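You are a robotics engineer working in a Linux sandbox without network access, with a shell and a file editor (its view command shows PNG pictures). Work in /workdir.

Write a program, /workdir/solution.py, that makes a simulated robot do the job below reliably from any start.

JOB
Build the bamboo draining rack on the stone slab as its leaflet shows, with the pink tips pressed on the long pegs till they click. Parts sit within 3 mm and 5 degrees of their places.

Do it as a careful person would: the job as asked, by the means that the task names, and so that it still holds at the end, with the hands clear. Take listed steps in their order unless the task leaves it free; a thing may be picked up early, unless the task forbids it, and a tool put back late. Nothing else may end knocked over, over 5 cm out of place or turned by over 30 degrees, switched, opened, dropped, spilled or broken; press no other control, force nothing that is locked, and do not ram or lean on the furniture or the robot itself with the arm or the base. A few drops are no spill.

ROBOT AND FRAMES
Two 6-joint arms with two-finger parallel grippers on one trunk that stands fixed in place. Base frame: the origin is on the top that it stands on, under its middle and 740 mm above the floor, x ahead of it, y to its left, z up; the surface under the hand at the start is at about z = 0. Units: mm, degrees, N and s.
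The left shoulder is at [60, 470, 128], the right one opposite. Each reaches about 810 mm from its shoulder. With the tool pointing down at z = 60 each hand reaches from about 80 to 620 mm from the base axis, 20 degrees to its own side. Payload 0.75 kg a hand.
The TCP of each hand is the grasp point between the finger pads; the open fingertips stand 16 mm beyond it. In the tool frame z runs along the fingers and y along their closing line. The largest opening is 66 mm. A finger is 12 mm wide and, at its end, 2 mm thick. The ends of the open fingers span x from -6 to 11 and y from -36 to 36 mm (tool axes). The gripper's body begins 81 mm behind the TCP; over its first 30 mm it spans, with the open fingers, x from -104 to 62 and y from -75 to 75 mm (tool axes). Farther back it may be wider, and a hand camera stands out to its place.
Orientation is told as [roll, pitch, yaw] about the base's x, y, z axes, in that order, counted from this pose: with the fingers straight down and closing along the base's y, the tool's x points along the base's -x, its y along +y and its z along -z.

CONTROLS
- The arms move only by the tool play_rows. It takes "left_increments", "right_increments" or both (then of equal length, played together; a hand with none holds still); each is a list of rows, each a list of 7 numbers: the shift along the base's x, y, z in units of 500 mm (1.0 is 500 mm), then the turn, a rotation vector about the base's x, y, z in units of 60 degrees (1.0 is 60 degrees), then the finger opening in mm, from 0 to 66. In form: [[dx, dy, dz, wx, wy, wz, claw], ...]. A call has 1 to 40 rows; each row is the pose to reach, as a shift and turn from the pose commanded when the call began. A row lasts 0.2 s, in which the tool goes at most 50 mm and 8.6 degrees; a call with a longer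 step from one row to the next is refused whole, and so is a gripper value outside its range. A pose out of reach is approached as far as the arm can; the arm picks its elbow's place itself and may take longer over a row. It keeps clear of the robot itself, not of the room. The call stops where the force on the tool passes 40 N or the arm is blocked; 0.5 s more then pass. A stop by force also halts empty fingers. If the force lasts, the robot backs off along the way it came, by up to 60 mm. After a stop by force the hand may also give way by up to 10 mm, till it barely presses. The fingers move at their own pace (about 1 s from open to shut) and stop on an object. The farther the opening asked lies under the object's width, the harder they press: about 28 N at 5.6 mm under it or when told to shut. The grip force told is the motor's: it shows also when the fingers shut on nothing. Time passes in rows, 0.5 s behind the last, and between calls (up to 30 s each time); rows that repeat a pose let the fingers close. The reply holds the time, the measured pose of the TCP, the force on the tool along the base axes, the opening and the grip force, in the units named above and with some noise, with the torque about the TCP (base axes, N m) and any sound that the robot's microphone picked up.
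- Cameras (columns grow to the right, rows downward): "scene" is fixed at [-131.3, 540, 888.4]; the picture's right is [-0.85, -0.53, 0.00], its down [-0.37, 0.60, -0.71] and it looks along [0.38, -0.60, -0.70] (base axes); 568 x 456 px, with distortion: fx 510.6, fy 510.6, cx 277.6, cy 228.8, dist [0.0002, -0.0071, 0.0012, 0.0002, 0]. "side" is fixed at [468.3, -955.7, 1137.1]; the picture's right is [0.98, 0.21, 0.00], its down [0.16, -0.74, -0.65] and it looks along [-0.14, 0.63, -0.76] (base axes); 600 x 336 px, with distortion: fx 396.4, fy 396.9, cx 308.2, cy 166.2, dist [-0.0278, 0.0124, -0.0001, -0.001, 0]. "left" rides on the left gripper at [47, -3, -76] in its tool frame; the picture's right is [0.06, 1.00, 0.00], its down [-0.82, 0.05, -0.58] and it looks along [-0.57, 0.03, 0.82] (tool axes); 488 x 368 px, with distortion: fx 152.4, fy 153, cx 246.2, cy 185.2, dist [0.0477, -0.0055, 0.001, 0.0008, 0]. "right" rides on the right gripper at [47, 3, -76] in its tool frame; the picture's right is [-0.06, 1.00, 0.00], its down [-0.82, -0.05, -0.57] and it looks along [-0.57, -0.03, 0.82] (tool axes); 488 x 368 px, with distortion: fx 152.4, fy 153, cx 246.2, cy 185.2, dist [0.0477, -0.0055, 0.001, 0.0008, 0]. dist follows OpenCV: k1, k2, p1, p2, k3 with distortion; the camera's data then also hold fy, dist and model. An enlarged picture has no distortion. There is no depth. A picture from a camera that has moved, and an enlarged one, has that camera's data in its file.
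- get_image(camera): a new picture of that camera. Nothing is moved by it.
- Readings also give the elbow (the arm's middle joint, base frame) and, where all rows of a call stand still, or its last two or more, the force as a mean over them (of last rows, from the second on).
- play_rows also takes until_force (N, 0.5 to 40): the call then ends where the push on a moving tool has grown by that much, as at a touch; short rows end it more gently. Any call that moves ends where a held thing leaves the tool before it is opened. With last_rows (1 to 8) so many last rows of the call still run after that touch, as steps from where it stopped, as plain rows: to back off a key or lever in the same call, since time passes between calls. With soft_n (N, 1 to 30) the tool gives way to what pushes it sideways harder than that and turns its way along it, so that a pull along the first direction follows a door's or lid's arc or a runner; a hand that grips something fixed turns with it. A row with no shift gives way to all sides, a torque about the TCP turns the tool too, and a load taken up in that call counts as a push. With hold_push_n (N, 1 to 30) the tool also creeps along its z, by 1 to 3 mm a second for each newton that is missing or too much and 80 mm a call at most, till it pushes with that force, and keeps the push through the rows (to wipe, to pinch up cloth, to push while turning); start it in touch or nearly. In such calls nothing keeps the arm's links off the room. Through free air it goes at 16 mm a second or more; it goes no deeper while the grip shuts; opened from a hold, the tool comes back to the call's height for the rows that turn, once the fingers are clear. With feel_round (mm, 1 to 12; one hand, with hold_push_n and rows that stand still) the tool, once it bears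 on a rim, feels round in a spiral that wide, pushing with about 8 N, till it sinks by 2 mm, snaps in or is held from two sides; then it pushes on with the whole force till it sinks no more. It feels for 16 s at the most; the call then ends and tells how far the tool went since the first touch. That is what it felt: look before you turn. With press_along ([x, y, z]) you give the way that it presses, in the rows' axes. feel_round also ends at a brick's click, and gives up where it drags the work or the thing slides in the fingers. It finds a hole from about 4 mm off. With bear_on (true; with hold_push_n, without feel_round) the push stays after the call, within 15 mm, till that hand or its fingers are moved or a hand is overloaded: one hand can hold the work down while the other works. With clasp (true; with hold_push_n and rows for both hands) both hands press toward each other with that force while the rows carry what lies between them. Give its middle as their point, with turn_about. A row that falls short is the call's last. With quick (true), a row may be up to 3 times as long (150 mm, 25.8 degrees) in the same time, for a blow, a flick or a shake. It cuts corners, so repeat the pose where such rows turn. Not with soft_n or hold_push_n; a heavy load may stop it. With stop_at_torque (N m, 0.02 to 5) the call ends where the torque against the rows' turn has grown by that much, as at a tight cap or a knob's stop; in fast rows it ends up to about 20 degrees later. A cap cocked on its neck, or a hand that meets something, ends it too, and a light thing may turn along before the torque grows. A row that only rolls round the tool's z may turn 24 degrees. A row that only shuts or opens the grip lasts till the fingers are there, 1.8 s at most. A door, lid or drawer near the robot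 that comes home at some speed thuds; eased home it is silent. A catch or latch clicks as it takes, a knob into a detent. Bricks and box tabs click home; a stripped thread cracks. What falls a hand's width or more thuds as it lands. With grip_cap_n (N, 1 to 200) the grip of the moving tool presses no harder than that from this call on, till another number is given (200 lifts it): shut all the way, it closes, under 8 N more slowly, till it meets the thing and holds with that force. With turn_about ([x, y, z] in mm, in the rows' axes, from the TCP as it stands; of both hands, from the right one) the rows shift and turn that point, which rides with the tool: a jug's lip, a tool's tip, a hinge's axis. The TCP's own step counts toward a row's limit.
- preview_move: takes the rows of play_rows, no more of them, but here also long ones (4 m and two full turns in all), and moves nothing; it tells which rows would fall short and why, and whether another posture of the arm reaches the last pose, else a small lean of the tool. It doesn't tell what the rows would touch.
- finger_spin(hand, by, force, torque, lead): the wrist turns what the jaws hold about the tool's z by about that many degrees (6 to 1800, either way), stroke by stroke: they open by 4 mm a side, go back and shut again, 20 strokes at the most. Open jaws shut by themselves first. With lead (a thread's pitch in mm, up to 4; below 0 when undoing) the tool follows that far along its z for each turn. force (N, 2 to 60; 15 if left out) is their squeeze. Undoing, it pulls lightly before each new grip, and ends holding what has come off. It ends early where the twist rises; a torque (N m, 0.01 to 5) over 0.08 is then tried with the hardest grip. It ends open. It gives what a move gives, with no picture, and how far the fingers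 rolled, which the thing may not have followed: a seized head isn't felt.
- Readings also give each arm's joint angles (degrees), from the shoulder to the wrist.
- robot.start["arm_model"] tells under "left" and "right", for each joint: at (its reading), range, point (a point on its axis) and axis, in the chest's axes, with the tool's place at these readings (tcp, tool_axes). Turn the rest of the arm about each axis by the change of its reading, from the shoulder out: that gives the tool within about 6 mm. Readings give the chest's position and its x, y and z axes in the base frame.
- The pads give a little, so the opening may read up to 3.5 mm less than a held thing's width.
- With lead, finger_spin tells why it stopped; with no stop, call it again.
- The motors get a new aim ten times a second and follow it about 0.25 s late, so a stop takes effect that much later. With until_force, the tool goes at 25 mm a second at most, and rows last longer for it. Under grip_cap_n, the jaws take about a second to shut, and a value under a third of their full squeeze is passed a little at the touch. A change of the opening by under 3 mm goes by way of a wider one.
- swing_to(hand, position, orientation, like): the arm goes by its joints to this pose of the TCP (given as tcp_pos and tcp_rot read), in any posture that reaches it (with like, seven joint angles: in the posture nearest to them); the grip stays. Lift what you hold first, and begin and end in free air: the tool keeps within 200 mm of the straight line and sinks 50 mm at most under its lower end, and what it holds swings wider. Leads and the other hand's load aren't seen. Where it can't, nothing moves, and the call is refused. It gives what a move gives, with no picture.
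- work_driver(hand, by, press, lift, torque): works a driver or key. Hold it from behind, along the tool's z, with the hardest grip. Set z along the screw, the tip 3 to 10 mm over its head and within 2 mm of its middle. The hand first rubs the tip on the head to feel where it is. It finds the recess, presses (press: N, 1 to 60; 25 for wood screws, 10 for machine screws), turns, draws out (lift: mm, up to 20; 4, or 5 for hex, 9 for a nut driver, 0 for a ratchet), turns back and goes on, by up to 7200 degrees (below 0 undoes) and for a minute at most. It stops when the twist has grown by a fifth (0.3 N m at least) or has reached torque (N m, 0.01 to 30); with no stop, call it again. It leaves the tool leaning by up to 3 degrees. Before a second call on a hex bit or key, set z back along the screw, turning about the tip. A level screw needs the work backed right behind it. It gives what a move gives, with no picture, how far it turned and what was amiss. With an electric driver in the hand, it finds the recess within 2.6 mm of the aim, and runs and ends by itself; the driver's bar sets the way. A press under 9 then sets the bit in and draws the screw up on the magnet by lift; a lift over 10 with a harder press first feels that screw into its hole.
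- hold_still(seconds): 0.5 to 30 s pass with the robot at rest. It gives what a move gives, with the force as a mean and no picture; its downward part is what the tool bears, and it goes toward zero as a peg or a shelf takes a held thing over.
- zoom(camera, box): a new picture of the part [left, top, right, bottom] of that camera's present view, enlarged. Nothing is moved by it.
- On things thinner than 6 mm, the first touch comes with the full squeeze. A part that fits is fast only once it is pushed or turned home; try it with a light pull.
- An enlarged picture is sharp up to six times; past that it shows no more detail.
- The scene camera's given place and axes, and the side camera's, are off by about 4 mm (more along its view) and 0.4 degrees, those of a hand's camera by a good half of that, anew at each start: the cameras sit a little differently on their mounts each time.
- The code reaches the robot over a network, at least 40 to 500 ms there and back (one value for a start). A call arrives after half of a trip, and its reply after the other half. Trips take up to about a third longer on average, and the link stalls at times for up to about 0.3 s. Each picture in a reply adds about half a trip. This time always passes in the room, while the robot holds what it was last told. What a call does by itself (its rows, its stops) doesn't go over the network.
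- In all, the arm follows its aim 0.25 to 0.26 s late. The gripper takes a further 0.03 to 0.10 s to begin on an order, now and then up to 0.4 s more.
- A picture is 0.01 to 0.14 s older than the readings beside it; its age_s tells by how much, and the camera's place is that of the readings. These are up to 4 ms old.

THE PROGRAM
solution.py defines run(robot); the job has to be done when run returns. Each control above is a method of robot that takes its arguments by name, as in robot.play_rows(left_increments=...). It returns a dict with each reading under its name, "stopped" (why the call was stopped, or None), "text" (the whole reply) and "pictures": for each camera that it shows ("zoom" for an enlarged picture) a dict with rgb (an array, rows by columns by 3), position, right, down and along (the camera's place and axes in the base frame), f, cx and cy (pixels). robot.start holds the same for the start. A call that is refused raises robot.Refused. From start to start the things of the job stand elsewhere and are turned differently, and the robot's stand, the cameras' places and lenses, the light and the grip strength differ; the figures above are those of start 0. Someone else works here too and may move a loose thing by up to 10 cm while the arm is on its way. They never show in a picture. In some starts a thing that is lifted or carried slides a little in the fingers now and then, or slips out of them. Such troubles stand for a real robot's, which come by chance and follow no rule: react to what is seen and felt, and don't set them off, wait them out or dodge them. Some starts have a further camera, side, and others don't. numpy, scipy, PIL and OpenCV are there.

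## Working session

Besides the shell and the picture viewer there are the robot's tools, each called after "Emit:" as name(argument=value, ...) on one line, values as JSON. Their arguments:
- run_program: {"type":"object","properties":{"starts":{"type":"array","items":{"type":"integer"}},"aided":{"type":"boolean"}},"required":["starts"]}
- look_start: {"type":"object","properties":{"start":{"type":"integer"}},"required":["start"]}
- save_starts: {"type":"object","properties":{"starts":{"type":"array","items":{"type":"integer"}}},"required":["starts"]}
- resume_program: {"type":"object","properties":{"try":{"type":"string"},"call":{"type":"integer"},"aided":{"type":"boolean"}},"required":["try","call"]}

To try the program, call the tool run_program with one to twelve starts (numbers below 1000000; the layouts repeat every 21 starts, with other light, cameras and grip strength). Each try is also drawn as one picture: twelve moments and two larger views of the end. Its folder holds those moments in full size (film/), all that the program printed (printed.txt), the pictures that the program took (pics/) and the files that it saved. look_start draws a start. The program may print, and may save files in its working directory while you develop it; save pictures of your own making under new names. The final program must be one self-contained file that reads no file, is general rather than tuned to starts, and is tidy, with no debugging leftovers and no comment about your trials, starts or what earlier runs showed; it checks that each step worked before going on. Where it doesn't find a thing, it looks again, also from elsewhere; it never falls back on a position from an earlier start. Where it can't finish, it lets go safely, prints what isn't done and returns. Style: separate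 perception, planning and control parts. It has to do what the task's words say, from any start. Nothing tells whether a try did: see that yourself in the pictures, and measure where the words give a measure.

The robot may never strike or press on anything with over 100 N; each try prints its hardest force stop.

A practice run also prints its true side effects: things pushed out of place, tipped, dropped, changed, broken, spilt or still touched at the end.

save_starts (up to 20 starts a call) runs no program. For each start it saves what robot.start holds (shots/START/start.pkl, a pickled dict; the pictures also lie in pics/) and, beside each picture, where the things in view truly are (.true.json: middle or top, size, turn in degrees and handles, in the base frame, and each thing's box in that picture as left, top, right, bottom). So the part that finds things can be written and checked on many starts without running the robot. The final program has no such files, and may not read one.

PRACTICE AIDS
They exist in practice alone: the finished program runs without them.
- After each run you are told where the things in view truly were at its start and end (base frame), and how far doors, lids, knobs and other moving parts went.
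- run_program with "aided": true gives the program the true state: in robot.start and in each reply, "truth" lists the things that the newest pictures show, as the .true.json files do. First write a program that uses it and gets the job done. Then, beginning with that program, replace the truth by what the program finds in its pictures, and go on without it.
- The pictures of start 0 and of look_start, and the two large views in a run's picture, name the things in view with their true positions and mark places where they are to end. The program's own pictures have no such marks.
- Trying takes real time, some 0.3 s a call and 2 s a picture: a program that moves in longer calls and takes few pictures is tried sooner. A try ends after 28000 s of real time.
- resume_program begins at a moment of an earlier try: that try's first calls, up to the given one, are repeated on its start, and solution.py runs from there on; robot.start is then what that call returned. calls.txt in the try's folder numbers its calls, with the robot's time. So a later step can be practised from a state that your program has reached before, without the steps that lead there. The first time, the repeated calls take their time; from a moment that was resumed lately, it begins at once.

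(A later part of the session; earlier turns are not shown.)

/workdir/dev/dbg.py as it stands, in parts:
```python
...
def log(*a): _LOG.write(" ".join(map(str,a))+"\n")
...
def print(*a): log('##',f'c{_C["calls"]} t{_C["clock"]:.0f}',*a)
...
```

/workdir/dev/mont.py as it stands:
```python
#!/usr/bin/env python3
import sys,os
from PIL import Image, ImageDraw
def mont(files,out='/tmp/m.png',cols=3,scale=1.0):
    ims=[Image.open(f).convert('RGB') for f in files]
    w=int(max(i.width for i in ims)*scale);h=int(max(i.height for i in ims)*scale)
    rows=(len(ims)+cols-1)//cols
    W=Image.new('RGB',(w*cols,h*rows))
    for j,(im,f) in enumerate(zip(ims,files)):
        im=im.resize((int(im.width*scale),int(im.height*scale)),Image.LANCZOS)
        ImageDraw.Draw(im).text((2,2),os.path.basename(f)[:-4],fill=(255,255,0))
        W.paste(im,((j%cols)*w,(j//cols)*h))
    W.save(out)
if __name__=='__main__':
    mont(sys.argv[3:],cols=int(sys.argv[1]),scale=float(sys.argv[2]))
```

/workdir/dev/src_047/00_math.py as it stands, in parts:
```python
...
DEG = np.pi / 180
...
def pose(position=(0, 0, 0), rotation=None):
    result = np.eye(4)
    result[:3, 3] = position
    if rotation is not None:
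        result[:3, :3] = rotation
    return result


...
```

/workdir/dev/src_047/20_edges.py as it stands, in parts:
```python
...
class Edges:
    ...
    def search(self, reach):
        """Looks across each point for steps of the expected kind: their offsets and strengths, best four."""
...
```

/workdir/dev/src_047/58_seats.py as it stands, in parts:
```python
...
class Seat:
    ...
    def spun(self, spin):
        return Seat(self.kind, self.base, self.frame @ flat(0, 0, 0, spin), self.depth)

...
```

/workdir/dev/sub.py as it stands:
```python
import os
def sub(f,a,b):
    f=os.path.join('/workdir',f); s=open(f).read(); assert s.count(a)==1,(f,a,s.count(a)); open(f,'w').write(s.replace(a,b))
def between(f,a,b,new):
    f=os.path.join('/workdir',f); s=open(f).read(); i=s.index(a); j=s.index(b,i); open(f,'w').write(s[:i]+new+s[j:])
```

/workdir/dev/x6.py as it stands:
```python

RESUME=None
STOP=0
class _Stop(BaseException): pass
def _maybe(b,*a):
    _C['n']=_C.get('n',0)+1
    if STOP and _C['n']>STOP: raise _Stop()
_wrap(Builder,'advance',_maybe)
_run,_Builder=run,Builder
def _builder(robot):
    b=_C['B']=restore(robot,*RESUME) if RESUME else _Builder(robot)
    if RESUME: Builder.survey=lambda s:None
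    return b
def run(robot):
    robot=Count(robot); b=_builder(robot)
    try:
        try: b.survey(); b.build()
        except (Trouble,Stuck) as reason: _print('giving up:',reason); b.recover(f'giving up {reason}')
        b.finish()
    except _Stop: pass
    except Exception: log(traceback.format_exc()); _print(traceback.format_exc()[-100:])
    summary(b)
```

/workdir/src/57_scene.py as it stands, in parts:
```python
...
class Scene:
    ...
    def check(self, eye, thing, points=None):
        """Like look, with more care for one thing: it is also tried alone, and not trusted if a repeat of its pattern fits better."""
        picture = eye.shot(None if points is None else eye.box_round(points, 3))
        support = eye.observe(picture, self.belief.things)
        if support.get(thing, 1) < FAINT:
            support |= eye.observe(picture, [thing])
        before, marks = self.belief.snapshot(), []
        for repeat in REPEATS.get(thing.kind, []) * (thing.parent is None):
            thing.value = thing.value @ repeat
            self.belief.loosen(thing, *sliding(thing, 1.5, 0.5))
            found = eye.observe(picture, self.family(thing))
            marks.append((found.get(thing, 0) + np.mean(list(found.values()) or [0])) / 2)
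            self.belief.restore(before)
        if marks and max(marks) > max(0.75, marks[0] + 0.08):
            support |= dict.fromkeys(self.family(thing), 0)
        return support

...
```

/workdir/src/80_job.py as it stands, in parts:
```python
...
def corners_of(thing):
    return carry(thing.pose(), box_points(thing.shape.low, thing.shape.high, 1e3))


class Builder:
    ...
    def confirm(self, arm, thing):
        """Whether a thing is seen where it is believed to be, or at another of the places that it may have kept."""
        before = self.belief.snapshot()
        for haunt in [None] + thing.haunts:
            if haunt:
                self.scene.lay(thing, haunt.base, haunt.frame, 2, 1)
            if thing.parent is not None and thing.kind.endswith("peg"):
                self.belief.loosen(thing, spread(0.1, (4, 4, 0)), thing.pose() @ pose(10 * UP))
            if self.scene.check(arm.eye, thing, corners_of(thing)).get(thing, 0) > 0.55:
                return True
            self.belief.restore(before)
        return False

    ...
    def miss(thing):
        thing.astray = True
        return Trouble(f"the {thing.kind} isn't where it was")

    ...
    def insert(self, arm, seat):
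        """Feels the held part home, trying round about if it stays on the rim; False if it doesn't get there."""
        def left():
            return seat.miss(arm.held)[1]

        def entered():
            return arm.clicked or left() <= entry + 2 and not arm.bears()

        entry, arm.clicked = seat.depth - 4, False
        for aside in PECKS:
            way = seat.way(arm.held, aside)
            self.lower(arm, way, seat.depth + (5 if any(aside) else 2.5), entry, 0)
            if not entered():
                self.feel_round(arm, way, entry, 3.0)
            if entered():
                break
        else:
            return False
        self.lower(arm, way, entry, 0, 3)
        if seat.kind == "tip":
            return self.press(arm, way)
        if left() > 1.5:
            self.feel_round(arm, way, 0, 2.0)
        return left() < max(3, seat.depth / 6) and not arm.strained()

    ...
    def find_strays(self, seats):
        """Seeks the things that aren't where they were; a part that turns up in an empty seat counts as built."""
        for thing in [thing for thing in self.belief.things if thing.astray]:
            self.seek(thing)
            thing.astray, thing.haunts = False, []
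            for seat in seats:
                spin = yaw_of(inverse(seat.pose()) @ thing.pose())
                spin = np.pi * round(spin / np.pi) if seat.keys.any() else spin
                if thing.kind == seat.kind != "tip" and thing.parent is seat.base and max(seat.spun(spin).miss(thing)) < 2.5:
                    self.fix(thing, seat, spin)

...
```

```bash
cd /workdir && grep -n "def detours" -A10 dev/src_043/65_grasps.py; grep -n "rests = \|def side_\|def lying\|turn((90\|turn((np.pi / 2" dev/src_043/*.py; sed -n 330,470p runs/047_start108/log.txt | grep -v "^    look\|merit\|glide" | cut -c1-190 | head -40; grep -n "leaned" src/*.py; sed -n 1,/^class\ Planner/p src/65_grasps.py
```

```text
dev/src_043/65_grasps.py:265:        rests = [np.eye(4)] * (not move.thing.kind.endswith("peg")) + [tipped(move.thing.shape)] * awkward
 FOUND [ 196.58 -303.31   25.2 ] [-0.01 -0.04 -1.  ] [([195.0, -304.0, 19.0], -5.0, 179), ([482.0, -127.0, 19.0], -91.0, 0)]
== checkpoint 174 rail
 EXAMINED [ 196.58 -303.31   25.2 ] [-0.01  0.04 -1.  ] False
PICK c176 t292 right rail at [ 197. -304.   37.] cost 15.5 tilt 150 yaw 173 spin 0 aside 0 at [58.  0. 17.] tool [ 0.49 -0.04 -0.87]
  held [-0.21  0.    0.01 -0.   -0.01 -0.  ] w21.3 F[0. 0. 0.] off[ 0.12 -0.28  0.12]
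   SIGHT4 rail 0.99 slid [ 0.38  0.08 -0.43  0.12 -3.48 -0.18]
 SETDOWN [ 384.   -269.61  155.  ] -59.99999999999999
   lower -1 w21.4 F[0. 0. 1.] off[-0.26 -0.41  1.39]
  released
== checkpoint 195 rail
 EXAMINED [ 390.38 -281.33  155.  ] [ 0.5  -0.87  0.  ] False
PICK c197 t350 right rail at [ 384. -271.  155.] cost 3.1 tilt 30 yaw -60 spin 0 aside 0 at [21.  0.  7.] tool [ 0.87  0.   -0.5 ]
  held [-0.49  0.   -0.29  0.    0.15 -0.  ] w21.6 F[-1.  0.  0.] off[-0.85  0.09  0.23]
   SIGHT4 rail 0.65 slid [ 0.56  0.05  0.69 -0.21  0.29 -0.1 ]
 INSERT [ 0. 50. 14.] stretch 0.54 w21.6 F[0. 1. 1.] err[-2.19  0.27 27.4  -0.01  0.47 -0.23]
   SIGHT2 rail 0.85 slid [-0.02  0.    0.01 -0.11  0.07  0.05]
   lower 4.0 w21.6 F[-0. -1. -2.] err[0.85 0.34 4.25 0.07 0.12 0.04]
   lower 0 w21.6 F[1. 2. 5.] err[ 0.54  0.5  -0.18  0.16 -0.08 -0.02]
  inserted True w21.6 F[1. 2. 5.] err[ 0.54  0.5  -0.18  0.16 -0.08 -0.02] tool [-0.38  0.49  0.43]
  released
  RESULT rail [ 0.46  0.17 -0.13  0.11 -0.24  0.03] true-belief [-1.09 -0.36] z[14.0, 51.0]
== checkpoint 222 rail
PICK c224 t408 right rail at [ 483. -127.   -0.] cost 2.3 tilt 0 yaw -91 spin 0 aside 0 at [18.  0.  5.] tool [ 0.  0. -1.]
  held [-0.56 -0.    0.47  0.   -0.03  0.  ] w21.7 F[-2. -1.  0.] off[-0.5   0.57  0.47]
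   SIGHT4 rail 0.85 slid [ 0.37  0.14 -1.27 -0.01  0.38 -0.29]
 INSERT [  0. -50.  14.] stretch 0.59 w21.4 F[ 1. -0.  0.] err[-1.73 -1.23 29.38 -0.48  0.28 -0.23]
   SIGHT2 rail 0.78 slid [ 0.01 -0.03 -0.05 -0.03 -0.02  0.01]
   lower 4.0 w21.4 F[ 1.  1. -2.] err[ 0.34  0.08  3.47  0.11 -0.05 -0.24]
   lower 0 w21.4 F[0. 1. 4.] err[ 0.45  0.36 -0.16  0.01  0.15 -0.04]
  inserted True w21.4 F[0. 1. 4.] err[ 0.45  0.36 -0.16  0.01  0.15 -0.04] tool [-0.45  0.36  0.16]
  released
  RESULT rail [ 0.05  0.26 -0.16  0.09 -0.06 -0.01] true-belief [-1.34  0.12] z[14.0, 51.0]
== checkpoint 254 bar
PICK c256 t479 right bar at [143.  39.  -0.] cost 0.1 tilt 0 yaw 75 spin 0 aside 0 at [0. 0. 5.] tool [-0. -0. -1.]
  held [-0.74 -0.   -0.31 -0.   -0.19  0.  ] w19.2 F[-1. -3. -0.] off[-0.93 -0.49 -0.35]
   SIGHT4 bar 1.00 slid [ 0.    0.06 -0.24  0.03  0.2  -0.19]
 INSERT [-135.    0.   24.] stretch 0.69 w19.2 F[0. 1. 1.] err[-2.21  0.87 35.46  0.08  0.33 -0.23]
   SIGHT2 bar 0.95 slid [-0.03 -0.    0.04  0.04 -0.01 -0.02]
   lower 10.0 w19.2 F[ 1.  1. -1.] err[ 0.34  0.26 10.3   0.06  0.01 -0.03]
   lower 0 w19.2 F[-0. -1. -0.] err[ 0.26 -0.37  0.11 -0.04  0.01 -0.14]
src/56_search.py:29:def leaned(shape, angle):
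src/65_grasps.py:265:                frame = flat(*spot, 0, yaw * DEG) @ leaned(tip.shape, lean)
src/65_grasps.py:283:        rests = [np.eye(4)] * (not thing.kind.endswith("peg")) + [leaned(thing.shape, 90)] * (thing.awkward and thing.kind != "tip")

# ======================================================================== planning: grasps

# How an upright part is held: fingertip height over its foot, offsets along it, tilts about the closing line (degrees),
# and how many turns leave it looking the same; then the places along its length at which a fallen one is held.
Hold = namedtuple("Hold", "height offsets tilts symmetry stations")
HOLDS = {"rail": Hold(5, (18,), (0, 15, -15), 1, (18, -22, 55, -68, 120, -112, 145, -150)),
         "bar": Hold(5, (0, 16, -16, 32, -32), (0, 15, 30, -15), 2, (0, 28, -28, 67, -67)),
         "plate": Hold(3.5, (0,), (0, 15, 30, -15), 2, (0, 25, -25, 55, -55)),
         "long peg": Hold(92, (0,), (0, 12, 24, 34), 24, (65, 95, 40, 109, 10)),
         "short peg": Hold(54, (0,), (0, 12, 24, 34), 24, (45, 68, 25, 7)),
         "tip": Hold(4, (0,), (0, 9, 18, 27, 36, -12, -22, -32, -40), 24, (8,)),
         "cup": Hold(78, (0,), (0, 12, 24, 34), 24, (60, 85, 30))}
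FINGERTIP = np.array([FINGERTIP_X, 0, FINGERTIP_Z])
ASIDES = (10, -10, 19, -19)
NUDGES = [flat(0, 0, height, spin * DEG) for height in (0, 4) for spin in (0, -5, 5)]
EASY, TIGHT, RISKY, FAR = 9.0, 25.0, 45.0, 1e3
HOVER, PULL = 25.0, 26.0
# The leans (degrees) at which a fallen tip may be let go, to drop onto its mouth or its side, each with a dislike.
TIP_RELEASES = {0: 0, 12: 0.5, 24: 2, 90: 11, 105: 12}

# A way to move a part: the arm, the tool's pose in the part's frame, the seat and the part's spin in it.
Move = namedtuple("Move", "cost arm thing grasp seat spin")
NO_MOVE = Move(FAR, *[None] * 5)


def leaning(tilt):
    """The tool's rotation when tilted from straight down about its closing line, by degrees."""
    return turn((0, -tilt * DEG, 0)) @ TOOL_DOWN


@cache
def upright_styles(kind):
    """Tool poses in the frame of a part that stands on its foot, each with a dislike."""
    hold = HOLDS[kind]
    return [(pose((offset, 0, hold.height), leaning(tilt)) @ pose(-FINGERTIP), abs(offset) / 25 + (tilt / 26) ** 2 + 0.6 * (tilt < 0))
            for offset in hold.offsets for tilt in hold.tilts]


@cache
def fallen_styles(kind):
    """Tool poses from all sides in the frame of a part, where it clears the gripper's body, each with a dislike."""
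    shape, styles = SHAPES[kind], []
    rolls = (0, 90, 270) if kind in ("rail", "bar") else (0,)
    for (rank, station), tilt, roll in itertools.product(enumerate(HOLDS[kind].stations), range(-170, 181, 10), rolls):
        centre = (0, 0, station) if shape.round else (station, 0, shape.middle[2])
        grasp = pose(centre, turn((roll * DEG, 0, 0)) @ leaning(tilt)) @ pose(UP * shape.size.min() / 4 - FINGERTIP)
        if np.all(np.any(np.abs(carry(grasp, BODY_POINTS) - shape.middle) > shape.size / 2 + 5, 1)):
            styles.append((grasp, 2 + 1.5 * rank + (tilt / 60) ** 2 + 2 * (tilt < 0)))
    return styles


def girth(shape, grasp):
    """A part's width between the pads."""
    return shape.size[np.argmax(np.abs(grasp[:3, 1]))]


def overhang(shape, frame, grasp):
    """How far a part at a pose rises above the fingertips that hold it."""
    return carry(frame, outline_points(shape))[:, 2].max() - carry(frame @ grasp, FINGERTIP)[2]


def opening_for(terrain, tool, width):
    """The widest of a few openings round a width for which the fingers have room."""
    openings = np.minimum(width + np.array([20, 15, 10]), WIDE_OPEN)
    depths = np.array([terrain.depths(carry(tool, gripper_points(opening)))[:2] for opening in openings])
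    return float(openings[np.argmax(np.sum(depths < 1, 1) - np.floor(depths[:, 0].clip(0)))])


def view_pose(arm, bearing, radius, tilt, height):
    """A tool pose by its bearing toward the middle of the table (degrees), its radius from the shoulder and its tilt."""
    swung = flat(*arm.chain.shoulder[:2], height, -np.sign(arm.chain.shoulder[1]) * bearing * DEG)
    return swung @ pose((radius, 0, 0), leaning(tilt))


@cache
def outline_points(shape):
    """Points round a part, in its own frame."""
    return box_points(shape.low, shape.high, 12)


def moving_points(arm):
    """Points round the gripper and what it holds, in tool axes, with room for that to slide down a little."""
    if arm.held is None:
        return gripper_points(arm.grip)
    load = carry(arm.held.value, outline_points(arm.held.shape))
    return np.vstack([gripper_points(arm.width()), load, load - 12 * UP @ arm.tool()[:3, :3]])


def awkwardness(chain, tool):
    """Nought for an easy posture, FAR for one that the arm can't hold steadily."""
    if tool[2, 2] > -0.4 or abs(tool[2, 1]) > 0.6:
        return FAR
    stretch, wrist = chain.stretch(tool), tool[:3, 3] - chain.hand * tool[:3, 2] - chain.shoulder
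    if stretch > 0.965 or np.hypot(*wrist[:2]) < 120:
        return FAR
    q = chain.joints(tool)
    if chain.margin(q) < 4 * DEG or q[4] < 18 * DEG or abs(q[3]) > 100 * DEG:
        return FAR
    near = intrusion(chain, raised(tool, PULL / 2), PULL / 2) if stretch < 0.7 else -np.inf
    return ((max(0, stretch - 0.88) / 0.045) ** 2 + max(0, 1 - chain.margin(q) / (20 * DEG)) + 0.4 * abs(q[3]) + 0.1 * abs(q[5])
            + 20 * tool[2, 1] ** 2 + (max(0, near + 6) / 6) ** 2 + FAR * (near > 8))


class Grasps:
    """The ways in which an arm may hold a part: tool poses in its frame, by style and by spin about its axis.

    A tip that is held from the side is unfit to be pressed on.
    """

    def __init__(self, arm, thing):
        self.arm, self.thing, count = arm, thing, max(HOLDS[thing.kind].symmetry, 2)
        self.spins = np.arange(count) * 2 * np.pi / count
        styles = upright_styles(thing.kind) * thing.upright() + fallen_styles(thing.kind) * (thing.awkward or not thing.upright())
        if arm.held is thing:
            styles = [(inverse(thing.value), 0)]
        self.dislikes = np.array([dislike for _, dislike in styles])
        self.unfit = np.array([[FAR * (thing.kind == "tip" and grasp[2, 2] > -np.cos(42 * DEG))] for grasp, _ in styles])
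        self.poses = [[flat(0, 0, 0, spin) @ grasp for spin in self.spins] for grasp, _ in styles]

    def least(self, costs):
        return np.min(costs + self.dislikes[:, None])

    def join(self, first, last, goal):
        """The cheapest move from the cost tables of its two ends."""
        total = first[:, :, None] + last[:, None, :] + self.dislikes[:, None, None]
        if HOLDS[self.thing.kind].symmetry == 1:
            total = total + FAR * (1 - np.eye(len(self.spins)))
        style, start, end = np.unravel_index(np.argmin(total), total.shape)
        return Move(total[style, start, end], self.arm, self.thing, self.poses[style][start], goal, self.spins[end] - self.spins[start])


class Planner:
```

```bash
cd /workdir && grep -n "def tipped" -A5 dev/src_043/*.py; grep -h "SETDOWN" runs/0[34]*/log.txt | awk '{print $0}' | grep " 155\| 7[0-9]\.\| 6[0-9]\.  *\]" | head -20; python3 dev/mont.py 4 0.8 runs/047_start108/ov/{135,136,147,157}.jpg; grep -n "^15[2-7] " runs/047_start108/calls.txt | cut -c1-200
```

```text
dev/src_043/65_grasps.py:50:def tipped(shape):
dev/src_043/65_grasps.py-51-    """The pose in which a round part lies on the table, and any other stands on its end."""
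dev/src_043/65_grasps.py-52-    return pose(UP * shape.size[0] / 2, turn((0, 90 * DEG, 0))) @ pose(-shape.middle)
dev/src_043/65_grasps.py-53-
dev/src_043/65_grasps.py-54-
dev/src_043/65_grasps.py-55-def girth(shape, grasp):
 SETDOWN [ 78.75 -54.13   6.  ] 59.99999999999999
 SETDOWN [105.     8.66  72.  ] -59.99999999999999
 SETDOWN [105.     8.66  72.  ] -59.99999999999999
 SETDOWN [ 96.   -89.61 155.  ] -120.00000000000001
 SETDOWN [105.     8.66  72.  ] -176.565051177078
 SETDOWN [ 170.   -100.      0.03] 74.70111838274929
 SETDOWN [  90.   -100.      0.04] 72.86917866499545
 SETDOWN [ 90.   -80.     0.58] 75.46264249433261
 SETDOWN [ 150.   -100.      0.29] 75.3853618098999
 SETDOWN [  90.   -100.      0.09] 75.25816441951375
 SETDOWN [ 150.   -100.      0.86] 75.1885175555437
 SETDOWN [250. 150.  72.] -90.00000000000001
 SETDOWN [105.     8.66  72.  ] -176.565051177078
 SETDOWN [ 370. -248.  155.] -90.00000000000001
 SETDOWN [ 384.   -269.61  155.  ] -59.99999999999999
 SETDOWN [105.     8.66  72.  ] -176.565051177078
152:152 263.6 s zoom
153:153 264.7 s preview_move
154:154 264.9 s preview_move
155:155 270.1 s play_rows
156:156 271.0 s swing_to
157:157 271.2 s get_image
```

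View /tmp/m.png

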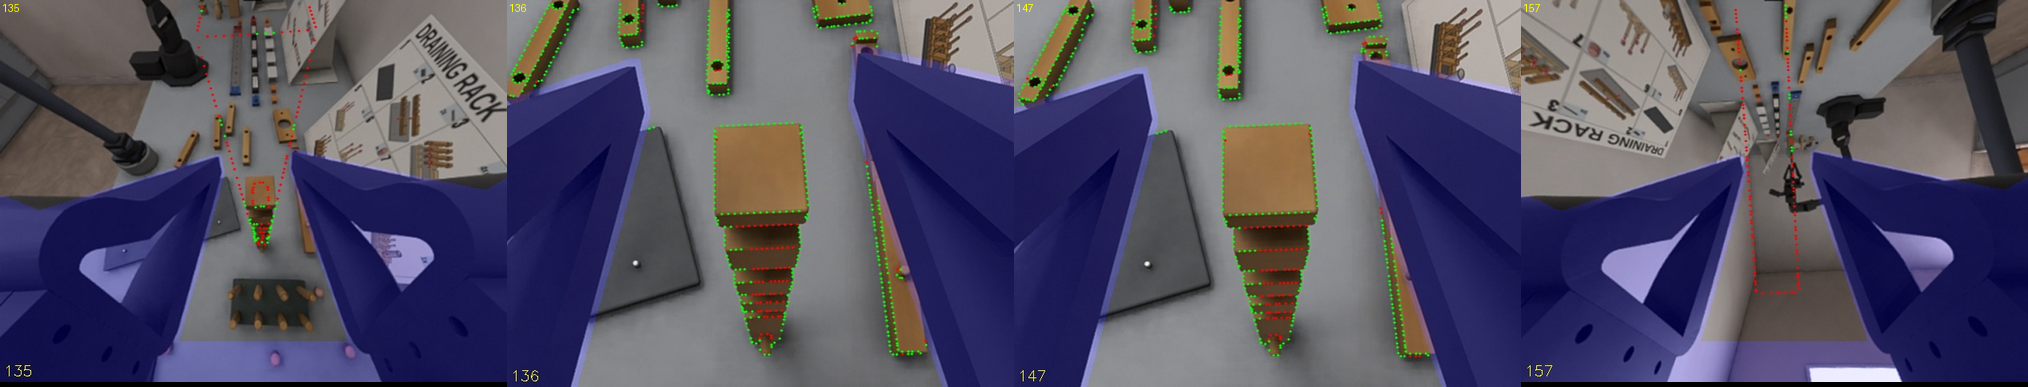

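```bash
cd /workdir && cat > /tmp/e.py <<'EOF'
import sys; sys.path.insert(0,'dev')
from sub import *
sub('src/57_scene.py','''REPEATS.get(thing.kind, []) * (thing.parent is None):''','''REPEATS.get(thing.kind, []) * bool(thing.parent is None and abs(thing.pose()[2, 0]) < 0.5):''')
EOF
python3 /tmp/e.py; cat dev/mk.sh
cat > dev/res.sh <<'EOF'
#!/bin/bash
# dev/res.sh RUN_startN CALL STOP
sed -i "s/^RESUME=.*/RESUME=$( [ -n "$1" ] && echo "('$1',$2)" || echo None)/; s/^STOP=.*/STOP=${3:-0}/" dev/x6.py; dev/mk.sh dev/dbg.py dev/x6.py
EOF
chmod +x dev/res.sh; dev/res.sh 047_start111 622 2
```

```text
#!/bin/bash
# mk.sh [extra files]: build solution.py from src plus experiment files
cd /workdir; cat src/*.py "$@" > solution.py; python3 -m py_compile solution.py && wc -l solution.py
2920 solution.py
```

Emit:
resume_program(try="047_start111", call=622, aided=true)

```text
start 111: the program ran to its end; ended at 1252 s after 61 calls; force stops 0; side effects: none; picture: runs/048_start111/film.png
truly, at the start (base frame, mm): drip slab middle [300.0, -135.0, 11.0], turned -90.0 degrees; notched rail middle [411.0, -127.0, 19.0], turned -92.0 degrees; notched rail middle [480.0, -137.0, 19.0], turned -91.0 degrees; cross bar middle [113.0, 191.0, 10.0], turned 46.0 degrees; cross bar middle [316.0, 134.0, 10.0], turned 25.0 degrees; cross bar middle [124.0, -16.0, 10.0], turned 46.0 degrees; cross bar middle [473.0, 112.0, 10.0], turned 88.0 degrees; long peg middle [275.0, -354.0, 69.0], turned -102.0 degrees; long peg middle [315.0, -363.0, 69.0], turned -102.0 degrees; long peg middle [355.0, -372.0, 69.0], turned -102.0 degrees; long peg middle [395.0, -381.0, 69.0], turned -102.0 degrees; short peg middle [265.0, -397.0, 46.0], turned -102.0 degrees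; short peg middle [305.0, -406.0, 46.0], turned -102.0 degrees; short peg middle [345.0, -415.0, 46.0], turned -102.0 degrees; short peg middle [385.0, -424.0, 46.0], turned -102.0 degrees; cup plate middle [536.0, 194.0, 7.0], turned 84.0 degrees
truly, at the end (base frame, mm): drip slab middle [300.0, -135.0, 11.0], turned -90.0 degrees; notched rail middle [350.0, -134.0, 33.0], turned -90.0 degrees; notched rail middle [250.0, -135.0, 33.0], turned -90.0 degrees; cross bar middle [300.0, 0.0, 34.0], turned 91.0 degrees; cross bar middle [300.0, -45.0, 34.0], turned 90.0 degrees; cross bar middle [300.0, -135.0, 34.0], turned -90.0 degrees; cross bar middle [300.0, -90.0, 34.0], turned 90.0 degrees; long peg middle [350.0, 1.0, 83.0], turned -28.0 degrees; long peg middle [350.0, -45.0, 83.0], turned -30.0 degrees; long peg middle [250.0, -1.0, 83.0], turned -30.0 degrees; long peg middle [249.0, -45.0, 83.0], turned -31.0 degrees; short peg middle [250.0, -90.0, 60.0], turned -14.0 degrees; short peg middle [350.0, -90.0, 60.0], turned -14.0 degrees; short peg middle [250.0, -135.0, 60.0], turned -29.0 degrees; short peg middle [350.0, -134.0, 60.0], turned -14.0 degrees; cup plate middle [300.0, -230.0, 45.0], turned -90.0 degrees
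open: {'cup': 1} 683 1252
```

```bash
cd /workdir; grep -v "look" runs/048_start111/log.txt | cut -c1-150 | head -50; ls -la --time-style=full-iso runs/048_start111 | head
```

```text
== checkpoint 622 short peg
PICK c624 t0 right short peg at [ 380. -424.    6.] cost 0.1 tilt 0 yaw 4 spin 165 aside -0 at [ 0.  0. 54.] tool [-0.  0. -1.]
   glide w31.5 F[0. 0. 0.] off[0.28 0.05 0.09] dq [-0.    0.01  0.01  0.    0.06 -0.11]
   glide w10.7 F[-1. -0.  0.] off[-3.86 -0.61 -2.23] dq [ 0.07  0.39 -0.93 -0.11  0.36  0.27]
  held [ 0.77  0.01  0.17 -0.    0.27 -0.1 ] w10.7 F[-1. -0.  0.] off[-3.86 -0.61 -2.23]
   SIGHT4 short peg 0.89 slid [-0.53 -0.13  0.18 -0.27  0.56 -0.02]
 INSERT [ 0. 50. 20.] stretch 0.82 w10.7 F[2. 3. 0.] err[ 0.6  -1.29 39.73  0.38 -0.02 -0.12]
   SIGHT1 short peg 0.57 slid [-0.06  0.14 -0.   -0.1  -0.24  0.02]
   glide w10.7 F[ 1.  1. -0.] err[-0.33 -0.13 27.39  0.15  0.08 -0.03] dq [ 0.1  -0.1   0.03 -0.11 -0.08  0.1 ]
   glide w10.7 F[ 0.  0. -0.] err[-1.52 -0.29 24.26  0.03  0.32 -0.09] dq [ 0.05 -0.13 -0.24  0.12  0.07 -0.07]
   glide w10.7 F[ 2.  2. -1.] err[ 1.91 -0.34 26.86 -0.05 -0.22 -0.19] dq [-0.03 -0.14  0.29 -0.06  0.07 -0.21]
   glide w10.7 F[ 1.  2. -0.] err[ 0.54  0.08 26.37 -0.07 -0.12  0.21] dq [-0.05  0.04 -0.09  0.02  0.18  0.16]
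   lower 20.0 w10.7 F[-2. -1. -0.] err[-0.71 -0.39 21.59 -0.12  0.07 -0.09]
   lower 0 w10.7 F[0. 2. 8.] err[ 1.02  0.21  0.29 -0.16 -0.15  0.15]
  inserted True w10.7 F[0. 2. 8.] err[ 1.02  0.21  0.29 -0.16 -0.15  0.15] tool [-1.04 -0.06 -0.29]
  released
  RESULT short peg [ 1.09  0.18  0.28  0.3  -0.26  0.15] true-belief [-3.52 -0.  ] z[20.0, 100.0]
== checkpoint 652 short peg
PICK c654 t1194 right short peg at [ 339. -416.    6.] cost 0.1 tilt 0 yaw 4 spin 150 aside -0 at [ 0.  0. 54.] tool [ 0.  0. -1.]
   glide w31.4 F[ 0. -1.  0.] off[0.88 0.85 0.84] dq [-0.08  0.12  0.06 -0.09  0.16  0.03]
   glide w31.4 F[0. 0. 0.] off[-0.14 -0.72  1.18] dq [ 0.15  0.26 -0.03 -0.02 -0.1   0.23]
   glide w10.6 F[ 1. -1. -1.] off[-2.73 -0.62 -2.03] dq [-0.03  0.07 -0.51  0.08  0.04  0.09]
  held [ 0.23 -0.01  1.08  0.    0.24  0.08] w10.6 F[ 1. -1. -1.] off[-2.73 -0.62 -2.03]
   SIGHT4 short peg 0.92 slid [ 0.4   0.01 -1.81 -0.05  0.38  0.01]
 INSERT [  0. -50.  20.] stretch 0.73 w10.6 F[-0. -0.  2.] err[ 2.01  2.56 46.83 -0.02 -0.69  0.03]
   SIGHT1 short peg 0.54 slid [-0.2   0.13  0.13 -0.05 -0.25  0.02]
   glide w10.6 F[ 1. -0. -0.] err[ 0.76 -0.4  30.17 -0.14 -0.36  0.03] dq [-0.05  0.31  0.01  0.15  0.04 -0.07]
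   glide w10.6 F[ 1. -0. -0.] err[-1.33 -0.16 26.17 -0.11  0.31 -0.27] dq [-0.05 -0.04 -0.01  0.11 -0.27 -0.35]
   glide w10.6 F[ 0.  2. -0.] err[ 2.15  0.48 26.17  0.06 -0.36  0.23] dq [-0.03 -0.09  0.06 -0.06  0.39  0.22]
   glide w10.6 F[1. 0. 0.] err[-1.34 -0.47 25.97  0.    0.24  0.13] dq [ 0.07  0.01 -0.12 -0.01 -0.13  0.2 ]
   lower 20.0 w10.6 F[-0.  1.  0.] err[ 1.05 -0.02 20.37  0.04 -0.26 -0.16]
   lower 0 w10.6 F[ 0. -1.  0.] err[-0.75  0.47  0.36 -0.04  0.13 -0.02]
  inserted True w10.6 F[ 0. -1.  0.] err[-0.75  0.47  0.36 -0.04  0.13 -0.02] tool [ 0.6   0.65 -0.36]
  released
  RESULT short peg [-0.45  0.79  0.41  0.46  0.45 -0.02] true-belief [-2.58 -0.22] z[20.0, 100.0]
total 1528
drwxr-xr-x   6 agent agent    4096 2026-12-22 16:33:17.483041990 +0000 .
drwxr-xr-x 166 agent agent    4096 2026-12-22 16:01:47.846951654 +0000 ..
-rw-r--r--   1 agent agent   14445 1970-01-01 00:00:00.000000000 +0000 calls.txt
drwxr-xr-x   2 agent agent    4096 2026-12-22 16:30:39.273986066 +0000 ck
drwxr-xr-x   2 agent agent    4096 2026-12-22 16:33:17.451041989 +0000 film
-rw-r--r--   1 agent agent 1358814 1970-01-01 00:00:00.000000000 +0000 film.png
-rw-r--r--   1 agent agent    4195 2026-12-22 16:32:14.929315523 +0000 log.txt
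drwxr-xr-x   2 agent agent    4096 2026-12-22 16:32:14.923038999 +0000 ov
drwxr-xr-x   2 agent agent    4096 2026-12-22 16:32:14.818425668 +0000 pics
```

```bash
cd /workdir && sed -n 720,770p runs/047_start111/log.txt | cut -c1-170; grep -B3 "^ FOUND" runs/04[267]*/log.txt runs/03[48]*/log.txt | grep -A1 "look.* [LS][0-9]" | grep -B1 "FOUND.*\(0.99\| 1\. *\)\]" | cut -c5-250 | tail -30
```

```text
    look 740 r f152 0.1s sl6 ra5 ra9 pl5 ba8 ba9 ba9 ba7 L7 L9 S9 S6 S8 S9
    look 740 r f462 0.1s sl0 ra6 ba8 ba8 ba8 S3 S7 S0
   SIGHT4 short peg 0.82 slid [-0.07  0.06  0.87  0.03 -0.08 -0.  ]
 INSERT [ 0. 50. 20.] stretch 0.83 w10.3 F[3. 2. 0.] err[ 0.41 -1.6  37.33 -0.01  0.77  0.13]
    look 744 r f152 0.1s sl9 ra9 ra9 pl9 ba8 ba9 ba9 ba5 L6 L8 S9 S7 S9 ti6 ti8
    look 744 r f463 0.1s sl9 ra4 ra9 pl7 ba7 ba9 ba9 S5 S9
    look 744 r f152 0.0s S7
    look 744 r f463 0.0s S6
   SIGHT2 short peg 0.65 slid [ 0.16  0.08  0.23  0.03 -0.13  0.01]
   glide w10.3 F[1. 1. 2.] err[ 1.49 -0.59 28.67  0.09 -0.24 -0.05] dq [ 0.13 -0.03  0.19 -0.07  0.08  0.1 ]
    look 746 r f465 0.0s sl9 ra4 pl8 ba7 ba9 ba9 S5 S9
   glide w10.3 F[-2. -1.  2.] err[ 0.11 -0.64 29.3  -0.02 -0.22 -0.04] dq [ 0.06  0.32  0.06  0.03 -0.16  0.02]
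   glide w10.3 F[-1. -2.  4.] err[ 1.32  0.21 28.51  0.11 -0.29 -0.15] dq [ 0.04  0.11  0.23 -0.09 -0.05 -0.08]
   glide w10.3 F[-1. -1.  2.] err[-0.7  -0.56 26.88 -0.07 -0.02 -0.03] dq [ 0.03  0.18 -0.21  0.07  0.04 -0.03]
   lower 20.0 w10.3 F[3. 3. 3.] err[ 1.99 -1.08 22.84 -0.04 -0.53 -0.02]
   feel w10.3 F[1. 0. 4.] err[-1.8  -0.55 15.82  0.01  0.92 -0.25]
   lower 0 w10.3 F[-4. -6. 19.] err[ 0.31 -1.45 12.68  0.06 -0.91  0.11]
   feel w10.2 F[-1. -1.  9.] err[-1.94 -0.62  1.97 -0.08  0.49 -0.3 ]
  inserted True w10.2 F[-1. -1.  9.] err[-1.94 -0.62  1.97 -0.08  0.49 -0.3 ] tool [ 2.2  -0.08 -1.77]
  released
    look 758 r f418 0.1s sl9 ra8 ra4 pl7 ba8 ba7 ba9 S8 S0 S6
  recover w31.3 F[-1. -0. -2.] off[-1.76 -1.89 -8.95]
## c758 t1418 setback: the short peg isn't where it was
SEEK short peg [ 352.57 -135.95   21.96] [([250.0, -89.0, 60.0], -14.0, 0), ([350.0, -90.0, 60.0], -14.0, 0), ([273.0, -117.0, 50.0], -30.0, 90), ([319.0, -173.0, 33.0], 
    look 762 r f152 0.1s sl9 ra8 ra6 pl6 ba7 ba6 ba5 ba6 L8 L9 L9 S8 S9 S0 S6 ti5 ti8
    look 763 r f463 0.1s sl9 ra8 ra5 pl9 ba8 ba7 ba7 ba9 L7 L7 S8 S9 S0 S7 ti8
    look 763 r f463 0.0s S2
  RESULT short peg [-1.97 -0.37  1.96  0.02  0.51 -0.31] true-belief [-2.81 45.82] z[20.0, 100.0]
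    look 764 r f463 0.1s sl9 ra8 ra5 pl9 ba8 ba7 ba7 ba9 L7 L7 S8 S9 S0 S7 ti9
    look 764 r f463 0.0s S3
    look 768 r f152 0.1s sl9 ra7 ra9 pl8 ba7 ba8 ba6 ba5 ho9 L9 L9 S2 S6 ti9 ti8 ti9
    look 769 r f463 0.1s sl9 ra9 ra8 pl6 ba7 ba5 ba9 ba9 L9 L8 S5 S8 S0 S2 ti9
    look 769 r f463 0.0s S6
 FOUND [ 347.   -133.8    61.02] [ 0.08 -0.16  0.98] [([250.0, -89.0, 60.0], -14.0, 0), ([350.0, -90.0, 60.0], -14.0, 0), ([273.0, -117.0, 50.0], -30.0, 90), ([319.0, -17
  RESULT short peg [-1.2  -1.39  1.68 -9.43 -4.43 -0.37] true-belief [ 3.  43.8] z[20.0, 100.0]
== checkpoint 769 short peg
 EXAMINED [ 299.18 -129.38   40.69] [-1.   -0.    0.01] False
  recover w65.4 F[-3. -4. -3.] off[ 0.23 -2.87 -1.45]
## c769 t1429 setback: no arm can bring a short peg to its place
== checkpoint 770 short peg
 EXAMINED [ 299.18 -129.38   40.69] [-1.   -0.    0.01] False
PICK c772 t1439 right short peg at [ 339. -129.   40.] cost 27.2 tilt 90 yaw 0 spin 0 aside 0 at [ 3. -0. 45.] tool [ 0.01  0.   -1.  ]
    look 775 r f152 0.1s sl9 ra4 ra9 pl9 ba7 ba6 ba8 ba2 ho8 L2 S9 S0
    look 776 r f465 0.0s ra9 ra8 pl9 ba7 ba6 ba9 S6 S9
   glide w31.5 F[-1. -0.  0.] off[-1.58 -2.33 -1.53] dq [-0.02  0.02 -0.37  0.06 -0.18 -0.11]
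   glide w31.5 F[ 1.  2. -0.] off[ 0.08 -0.05 -0.92] dq [ 0.01 -0.06 -0.11  0.    0.21  0.04]
  recover w31.8 F[1. 0. 0.] off[ 0.31 -3.97 -1.  ]
## c780 t1463 setback: the short peg isn't where it was
SEEK short peg [ 339.2  -129.35   40.08] [([250.0, -89.0, 60.0], -14.0, 0), ([350.0, -89.0, 60.0], -14.0, 0), ([270.0, -116.0, 50.0], -27.0, 90), ([317.0, -173.0, 33.0], 
    look 784 r f152 0.1s sl9 ra7 ra8 pl7 ba9 ba5 ba6 ba6 L9 L9 S7 S7 S1 S7 ti8 ti7
    look 785 r f462 0.1s sl9 ra7 ra9 pl9 ba8 ba8 ba8 ba6 L7 S9 S8 S0 S4

/046_start28/log.txt-    look 499 r f465 0.1s sl9 ra7 pl9 ho7 L9 S9 S9 S0 ti9 ti9
/046_start28/log.txt: FOUND [ 374.61 -331.71   68.01] [-0.1  -0.07  0.99] [([349.0, 0.0, 83.0], -30.0, 0), ([350.0, -45.0, 83.0], -15.0, 0), ([249.0, -45.0, 83.0], 169.0, 0), ([370.0, -330.0, 69.0], -67.0, 7)]

/046_start28/log.txt-    look 643 r f465 0.0s ho2 S9 ti9
/046_start28/log.txt: FOUND [ 459.93 -418.3     9.25] [ 0. -0.  1.] []

/046_start98/log.txt-    look 367 r f463 0.0s ra9 ra9 pl9 ho9 L9 L9 L9 S9 S9 S9 S9
/046_start98/log.txt: FOUND [ 306.85 -379.1    68.48] [0.01 0.01 1.  ] [([364.0, -5.0, 83.0], -43.0, 0), ([303.0, -378.0, 69.0], -102.0, 0), ([341.0, -396.0, 69.0], -115.0, 0), ([378.0, -414.0, 69.0], -115.0, 0)]

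/046_start98/log.txt-    look 659 r f462 0.1s ra9 ra9 ba9 ba9 ba9 ba9 L8 L9 S9
/046_start98/log.txt: FOUND [196.36 -98.59  40.  ] [0. 0. 1.] [([194.0, -97.0, 40.0], -7.0, 0), ([277.0, -420.0, 46.0], -115.0, 0), ([314.0, -438.0, 46.0], -115.0, 0), ([352.0, -455.0, 46.0], -115.0, 0)]

/046_start98/log.txt-    look 736 r f465 0.0s ho9 S9 S9
/046_start98/log.txt: FOUND [ 312.24 -437.97   45.95] [0.01 0.   1.  ] [([365.0, -140.0, 60.0], -21.0, 0), ([264.0, -96.0, 60.0], -27.0, 0), ([309.0, -437.0, 46.0], -100.0, 0), ([347.0, -456.0, 46.0], -115.0, 0)]

/047_start115/log.txt-    look 721 r f463 0.1s sl9 ra9 ra9 pl9 ba6 ba9 ba9 ba9 L9 L7 L8 S5 S7 S8 S9 ti8
/047_start115/log.txt: FOUND [ 350.33 -132.86   60.64] [ 0.   -0.03  1.  ] [([346.0, -164.0, 53.0], 1.0, 82), ([349.0, -86.0, 60.0], 1.0, 0), ([249.0, -85.0, 60.0], 1.0, 0), ([249.0, -131.0, 60.0], -14.0, 0)]

/034_start66/log.txt-    look 631 r f462 0.1s ho9 S9 S9 S9
/034_start66/log.txt: FOUND [ 348.54 -397.32   45.93] [ 0. -0.  1.] [([171.0, -127.0, 60.0], -88.0, 0), ([351.0, -396.0, 46.0], -73.0, 0), ([392.0, -397.0, 46.0], -91.0, 0), ([433.0, -398.0, 46.0], -91.0, 0)]

/038_start10/log.txt-    look 685 l f462 0.1s ra9 pl8 ba9 ba9 ba9 ba9 L7 S9
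/038_start10/log.txt: FOUND [169.21 -99.45  40.03] [ 0. -0.  1.] [([168.0, -99.0, 40.0], -16.0, 0), ([259.0, -401.0, 46.0], -75.0, 0), ([299.0, -391.0, 46.0], -75.0, 0), ([339.0, -380.0, 46.0], -75.0, 0)]

/038_start74/log.txt-    look 433 r f463 0.1s L9
/038_start74/log.txt: FOUND [ 89.97 -99.05  62.54] [0. 0. 1.] [([85.0, -100.0, 63.0], -17.0, 0), ([220.0, -352.0, 69.0], -85.0, 0), ([261.0, -349.0, 69.0], -85.0, 0), ([302.0, -345.0, 69.0], -85.0, 0)]

/038_start74/log.txt-    look 778 r f463 0.1s ba9 S9
/038_start74/log.txt: FOUND [ 89.35 -99.27  40.07] [ 0.01 -0.    1.  ] [([178.0, -402.0, 46.0], -84.0, 0), ([219.0, -398.0, 46.0], -84.0, 0), ([84.0, -100.0, 40.0], -2.0, 0), ([301.0, -388.0, 46.0], -83.0, 0)]
```

```bash
cd /workdir && cat > /tmp/q.py <<'EOF'
import re,sys,glob,numpy as np
def P(l):
    m=re.search(r'F\[(.*?)\] err\[(.*?)\]',l)
    return np.array(m.group(1).split(),float),np.array(m.group(2).split(),float)
for f in sorted(glob.glob('runs/0[3-9]*/log.txt')):
    L=open(f).read().split('\n'); kind=None
    for i,l in enumerate(L):
        m=re.match(r'\s+SIGHT(\d) (.*) ([\d.]+) slid',l)
        if m: kind=m.group(2)
        if l.startswith('   lower 0 ') and L[i+1].startswith('   feel') and 'inserted True' in L[i+2]:
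            F,e=P(l);F2,e2=P(L[i+1])
            print(f[5:-8],kind,F[2],e[:3],'->',F2[2],e2[:3],any('setback' in x for x in L[i:i+8]))
EOF
python3 /tmp/q.py
```

```text
030_start17 bar 3.0 [-0.93 -1.03  4.14] -> -1.0 [ 0.88 -0.27 -0.1 ] False
030_start3 bar 1.0 [-0.31 -0.28  2.59] -> 4.0 [ 0.43  0.31 -0.07] False
030_start6 bar 0.0 [-0.57  0.41  2.35] -> 3.0 [ 0.4   0.07 -0.16] False
030_start6 bar 0.0 [-0.97  0.21  2.34] -> 0.0 [-0.04  0.17  0.22] False
032_start55 rail 12.0 [-0.09  0.26  5.59] -> 6.0 [ 0.02 -0.26 -0.84] False
032_start55 long peg -0.0 [ 0.15 -0.13  1.84] -> 0.0 [-0.24  1.04  0.25] False
032_start55 short peg 8.0 [ 2.21 -1.11  6.13] -> 0.0 [ 0.83  0.79 -1.45] False
032_start58 cup 4.0 [1.09 1.76 3.34] -> 4.0 [1.71 2.04 3.26] False
032_start60 bar -0.0 [-1.22  0.9   1.81] -> 0.0 [-0.64  0.55 -0.1 ] False
032_start60 short peg 1.0 [ 3.   -1.07  6.73] -> -2.0 [ 0.04  0.07 -0.13] False
034_start63 bar 6.0 [ 0.93 -0.53  5.75] -> 3.0 [-0.   -0.5   0.08] False
034_start63 long peg 1.0 [0.97 1.04 3.33] -> 0.0 [-0.39  1.58 -0.98] False
034_start63 short peg 2.0 [0.93 0.49 1.83] -> 2.0 [-0.72  1.   -0.96] False
034_start65 long peg 2.0 [ 1.66 -0.34  2.11] -> -2.0 [0.13 1.36 0.03] False
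034_start67 bar 4.0 [ 0.88 -2.39  7.6 ] -> 1.0 [ 0.44  0.32 -0.16] False
034_start68 short peg -0.0 [ 1.22 -0.06  2.29] -> -0.0 [ 0.31  1.29 -1.15] False
034_start69 long peg 1.0 [ 1.34 -0.43  1.73] -> -1.0 [-0.27  1.11 -0.07] False
034_start69 short peg 1.0 [1.87 1.12 2.06] -> 1.0 [ 1.31  0.66 -1.17] False
034_start70 long peg 8.0 [ 0.45 -0.52  6.85] -> 1.0 [ 0.   -0.11 -0.8 ] False
034_start72 bar 3.0 [-0.65  0.65  5.99] -> 0.0 [-0.49  0.3  -0.03] False
034_start72 bar 13.0 [ 1.18 -0.33  5.79] -> 2.0 [ 0.09  0.7  -0.4 ] False
034_start72 long peg 1.0 [ 1.9  -0.41  3.37] -> -1.0 [-2.1   0.58 -0.12] False
042_start23 bar 7.0 [-2.05  0.39  6.06] -> -0.0 [-0.31 -0.85  2.64] False
046_start25 bar 0.0 [-0.87 -0.42  2.25] -> 5.0 [ 0.26 -0.8  -0.22] False
046_start25 short peg 5.0 [ 2.24 -0.1   5.73] -> -0.0 [ 0.14  1.01 -1.88] False
046_start25 short peg 7.0 [0.96 0.49 1.61] -> 2.0 [0.06 1.2  1.19] False
046_start26 bar 6.0 [ 0.3  -1.31  5.74] -> 2.0 [-0.62 -0.43 -0.13] False
047_start107 bar 6.0 [ 0.05 -2.68  8.58] -> 6.0 [-0.43 -1.    1.3 ] False
047_start109 bar 8.0 [1.91 0.8  7.5 ] -> -1.0 [-0.16  0.61  2.44] False
047_start110 bar -3.0 [-1.51  0.03  1.56] -> 1.0 [-0.34 -0.2   0.29] False
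047_start110 short peg 6.0 [ 2.08 -0.47  4.37] -> 6.0 [ 2.89 -0.52  3.23] False
047_start111 bar 2.0 [-1.15 -1.    3.03] -> 2.0 [-1.39 -0.14  0.31] False
047_start111 long peg -0.0 [-2.59  0.42  1.63] -> -1.0 [-1.44  1.16 -2.31] False
047_start111 short peg 16.0 [-7.98 -3.36  1.8 ] -> 12.0 [-10.72  -3.78  -2.54] True
047_start111 short peg 19.0 [ 0.31 -1.45 12.68] -> 9.0 [-1.94 -0.62  1.97] True
047_start113 bar -1.0 [-0.45  0.08  2.2 ] -> -2.0 [-0.14 -1.    0.86] False
047_start114 bar 4.0 [0.06 0.69 4.56] -> 2.0 [ 0.04 -0.2   0.15] False
047_start114 short peg 8.0 [2.07 0.52 4.22] -> 6.0 [2.21 1.06 2.85] False
047_start116 long peg 1.0 [-1.32  0.21  2.11] -> -1.0 [-2.96  2.24 -1.5 ] False
```

```bash
cd /workdir && cat > /tmp/e.py <<'EOF'
import sys; sys.path.insert(0,'dev')
from sub import *
J='src/80_job.py'
sub(J,'''        if left() > 1.5:
''','''        if 1.5 < left() < 10.5:
''')
sub(J,'''            if thing.parent is not None and thing.kind.endswith("peg"):
''','''            may_lean = thing.parent is not None and thing.kind.endswith("peg")
            if may_lean:
''')
sub(J,'''corners_of(thing)).get(thing, 0) > 0.55:''','''corners_of(thing)).get(thing, 0) > (0.72 if may_lean else 0.55):''')
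sub(J,'''                if thing.kind == seat.kind != "tip" and thing.parent is seat.base and max(seat.spun(spin).miss(thing)) < 2.5:
''','''                seated = max(seat.spun(spin).miss(thing)) < 2.5 and thing.pose()[2, 2] > np.cos(5 * DEG)
                if seated and thing.kind == seat.kind != "tip" and thing.parent is seat.base:
''')
EOF
python3 /tmp/e.py; dev/res.sh; head -4 dev/x6.py
```

```text
2922 solution.py

RESUME=None
STOP=0
class _Stop(BaseException): pass
```

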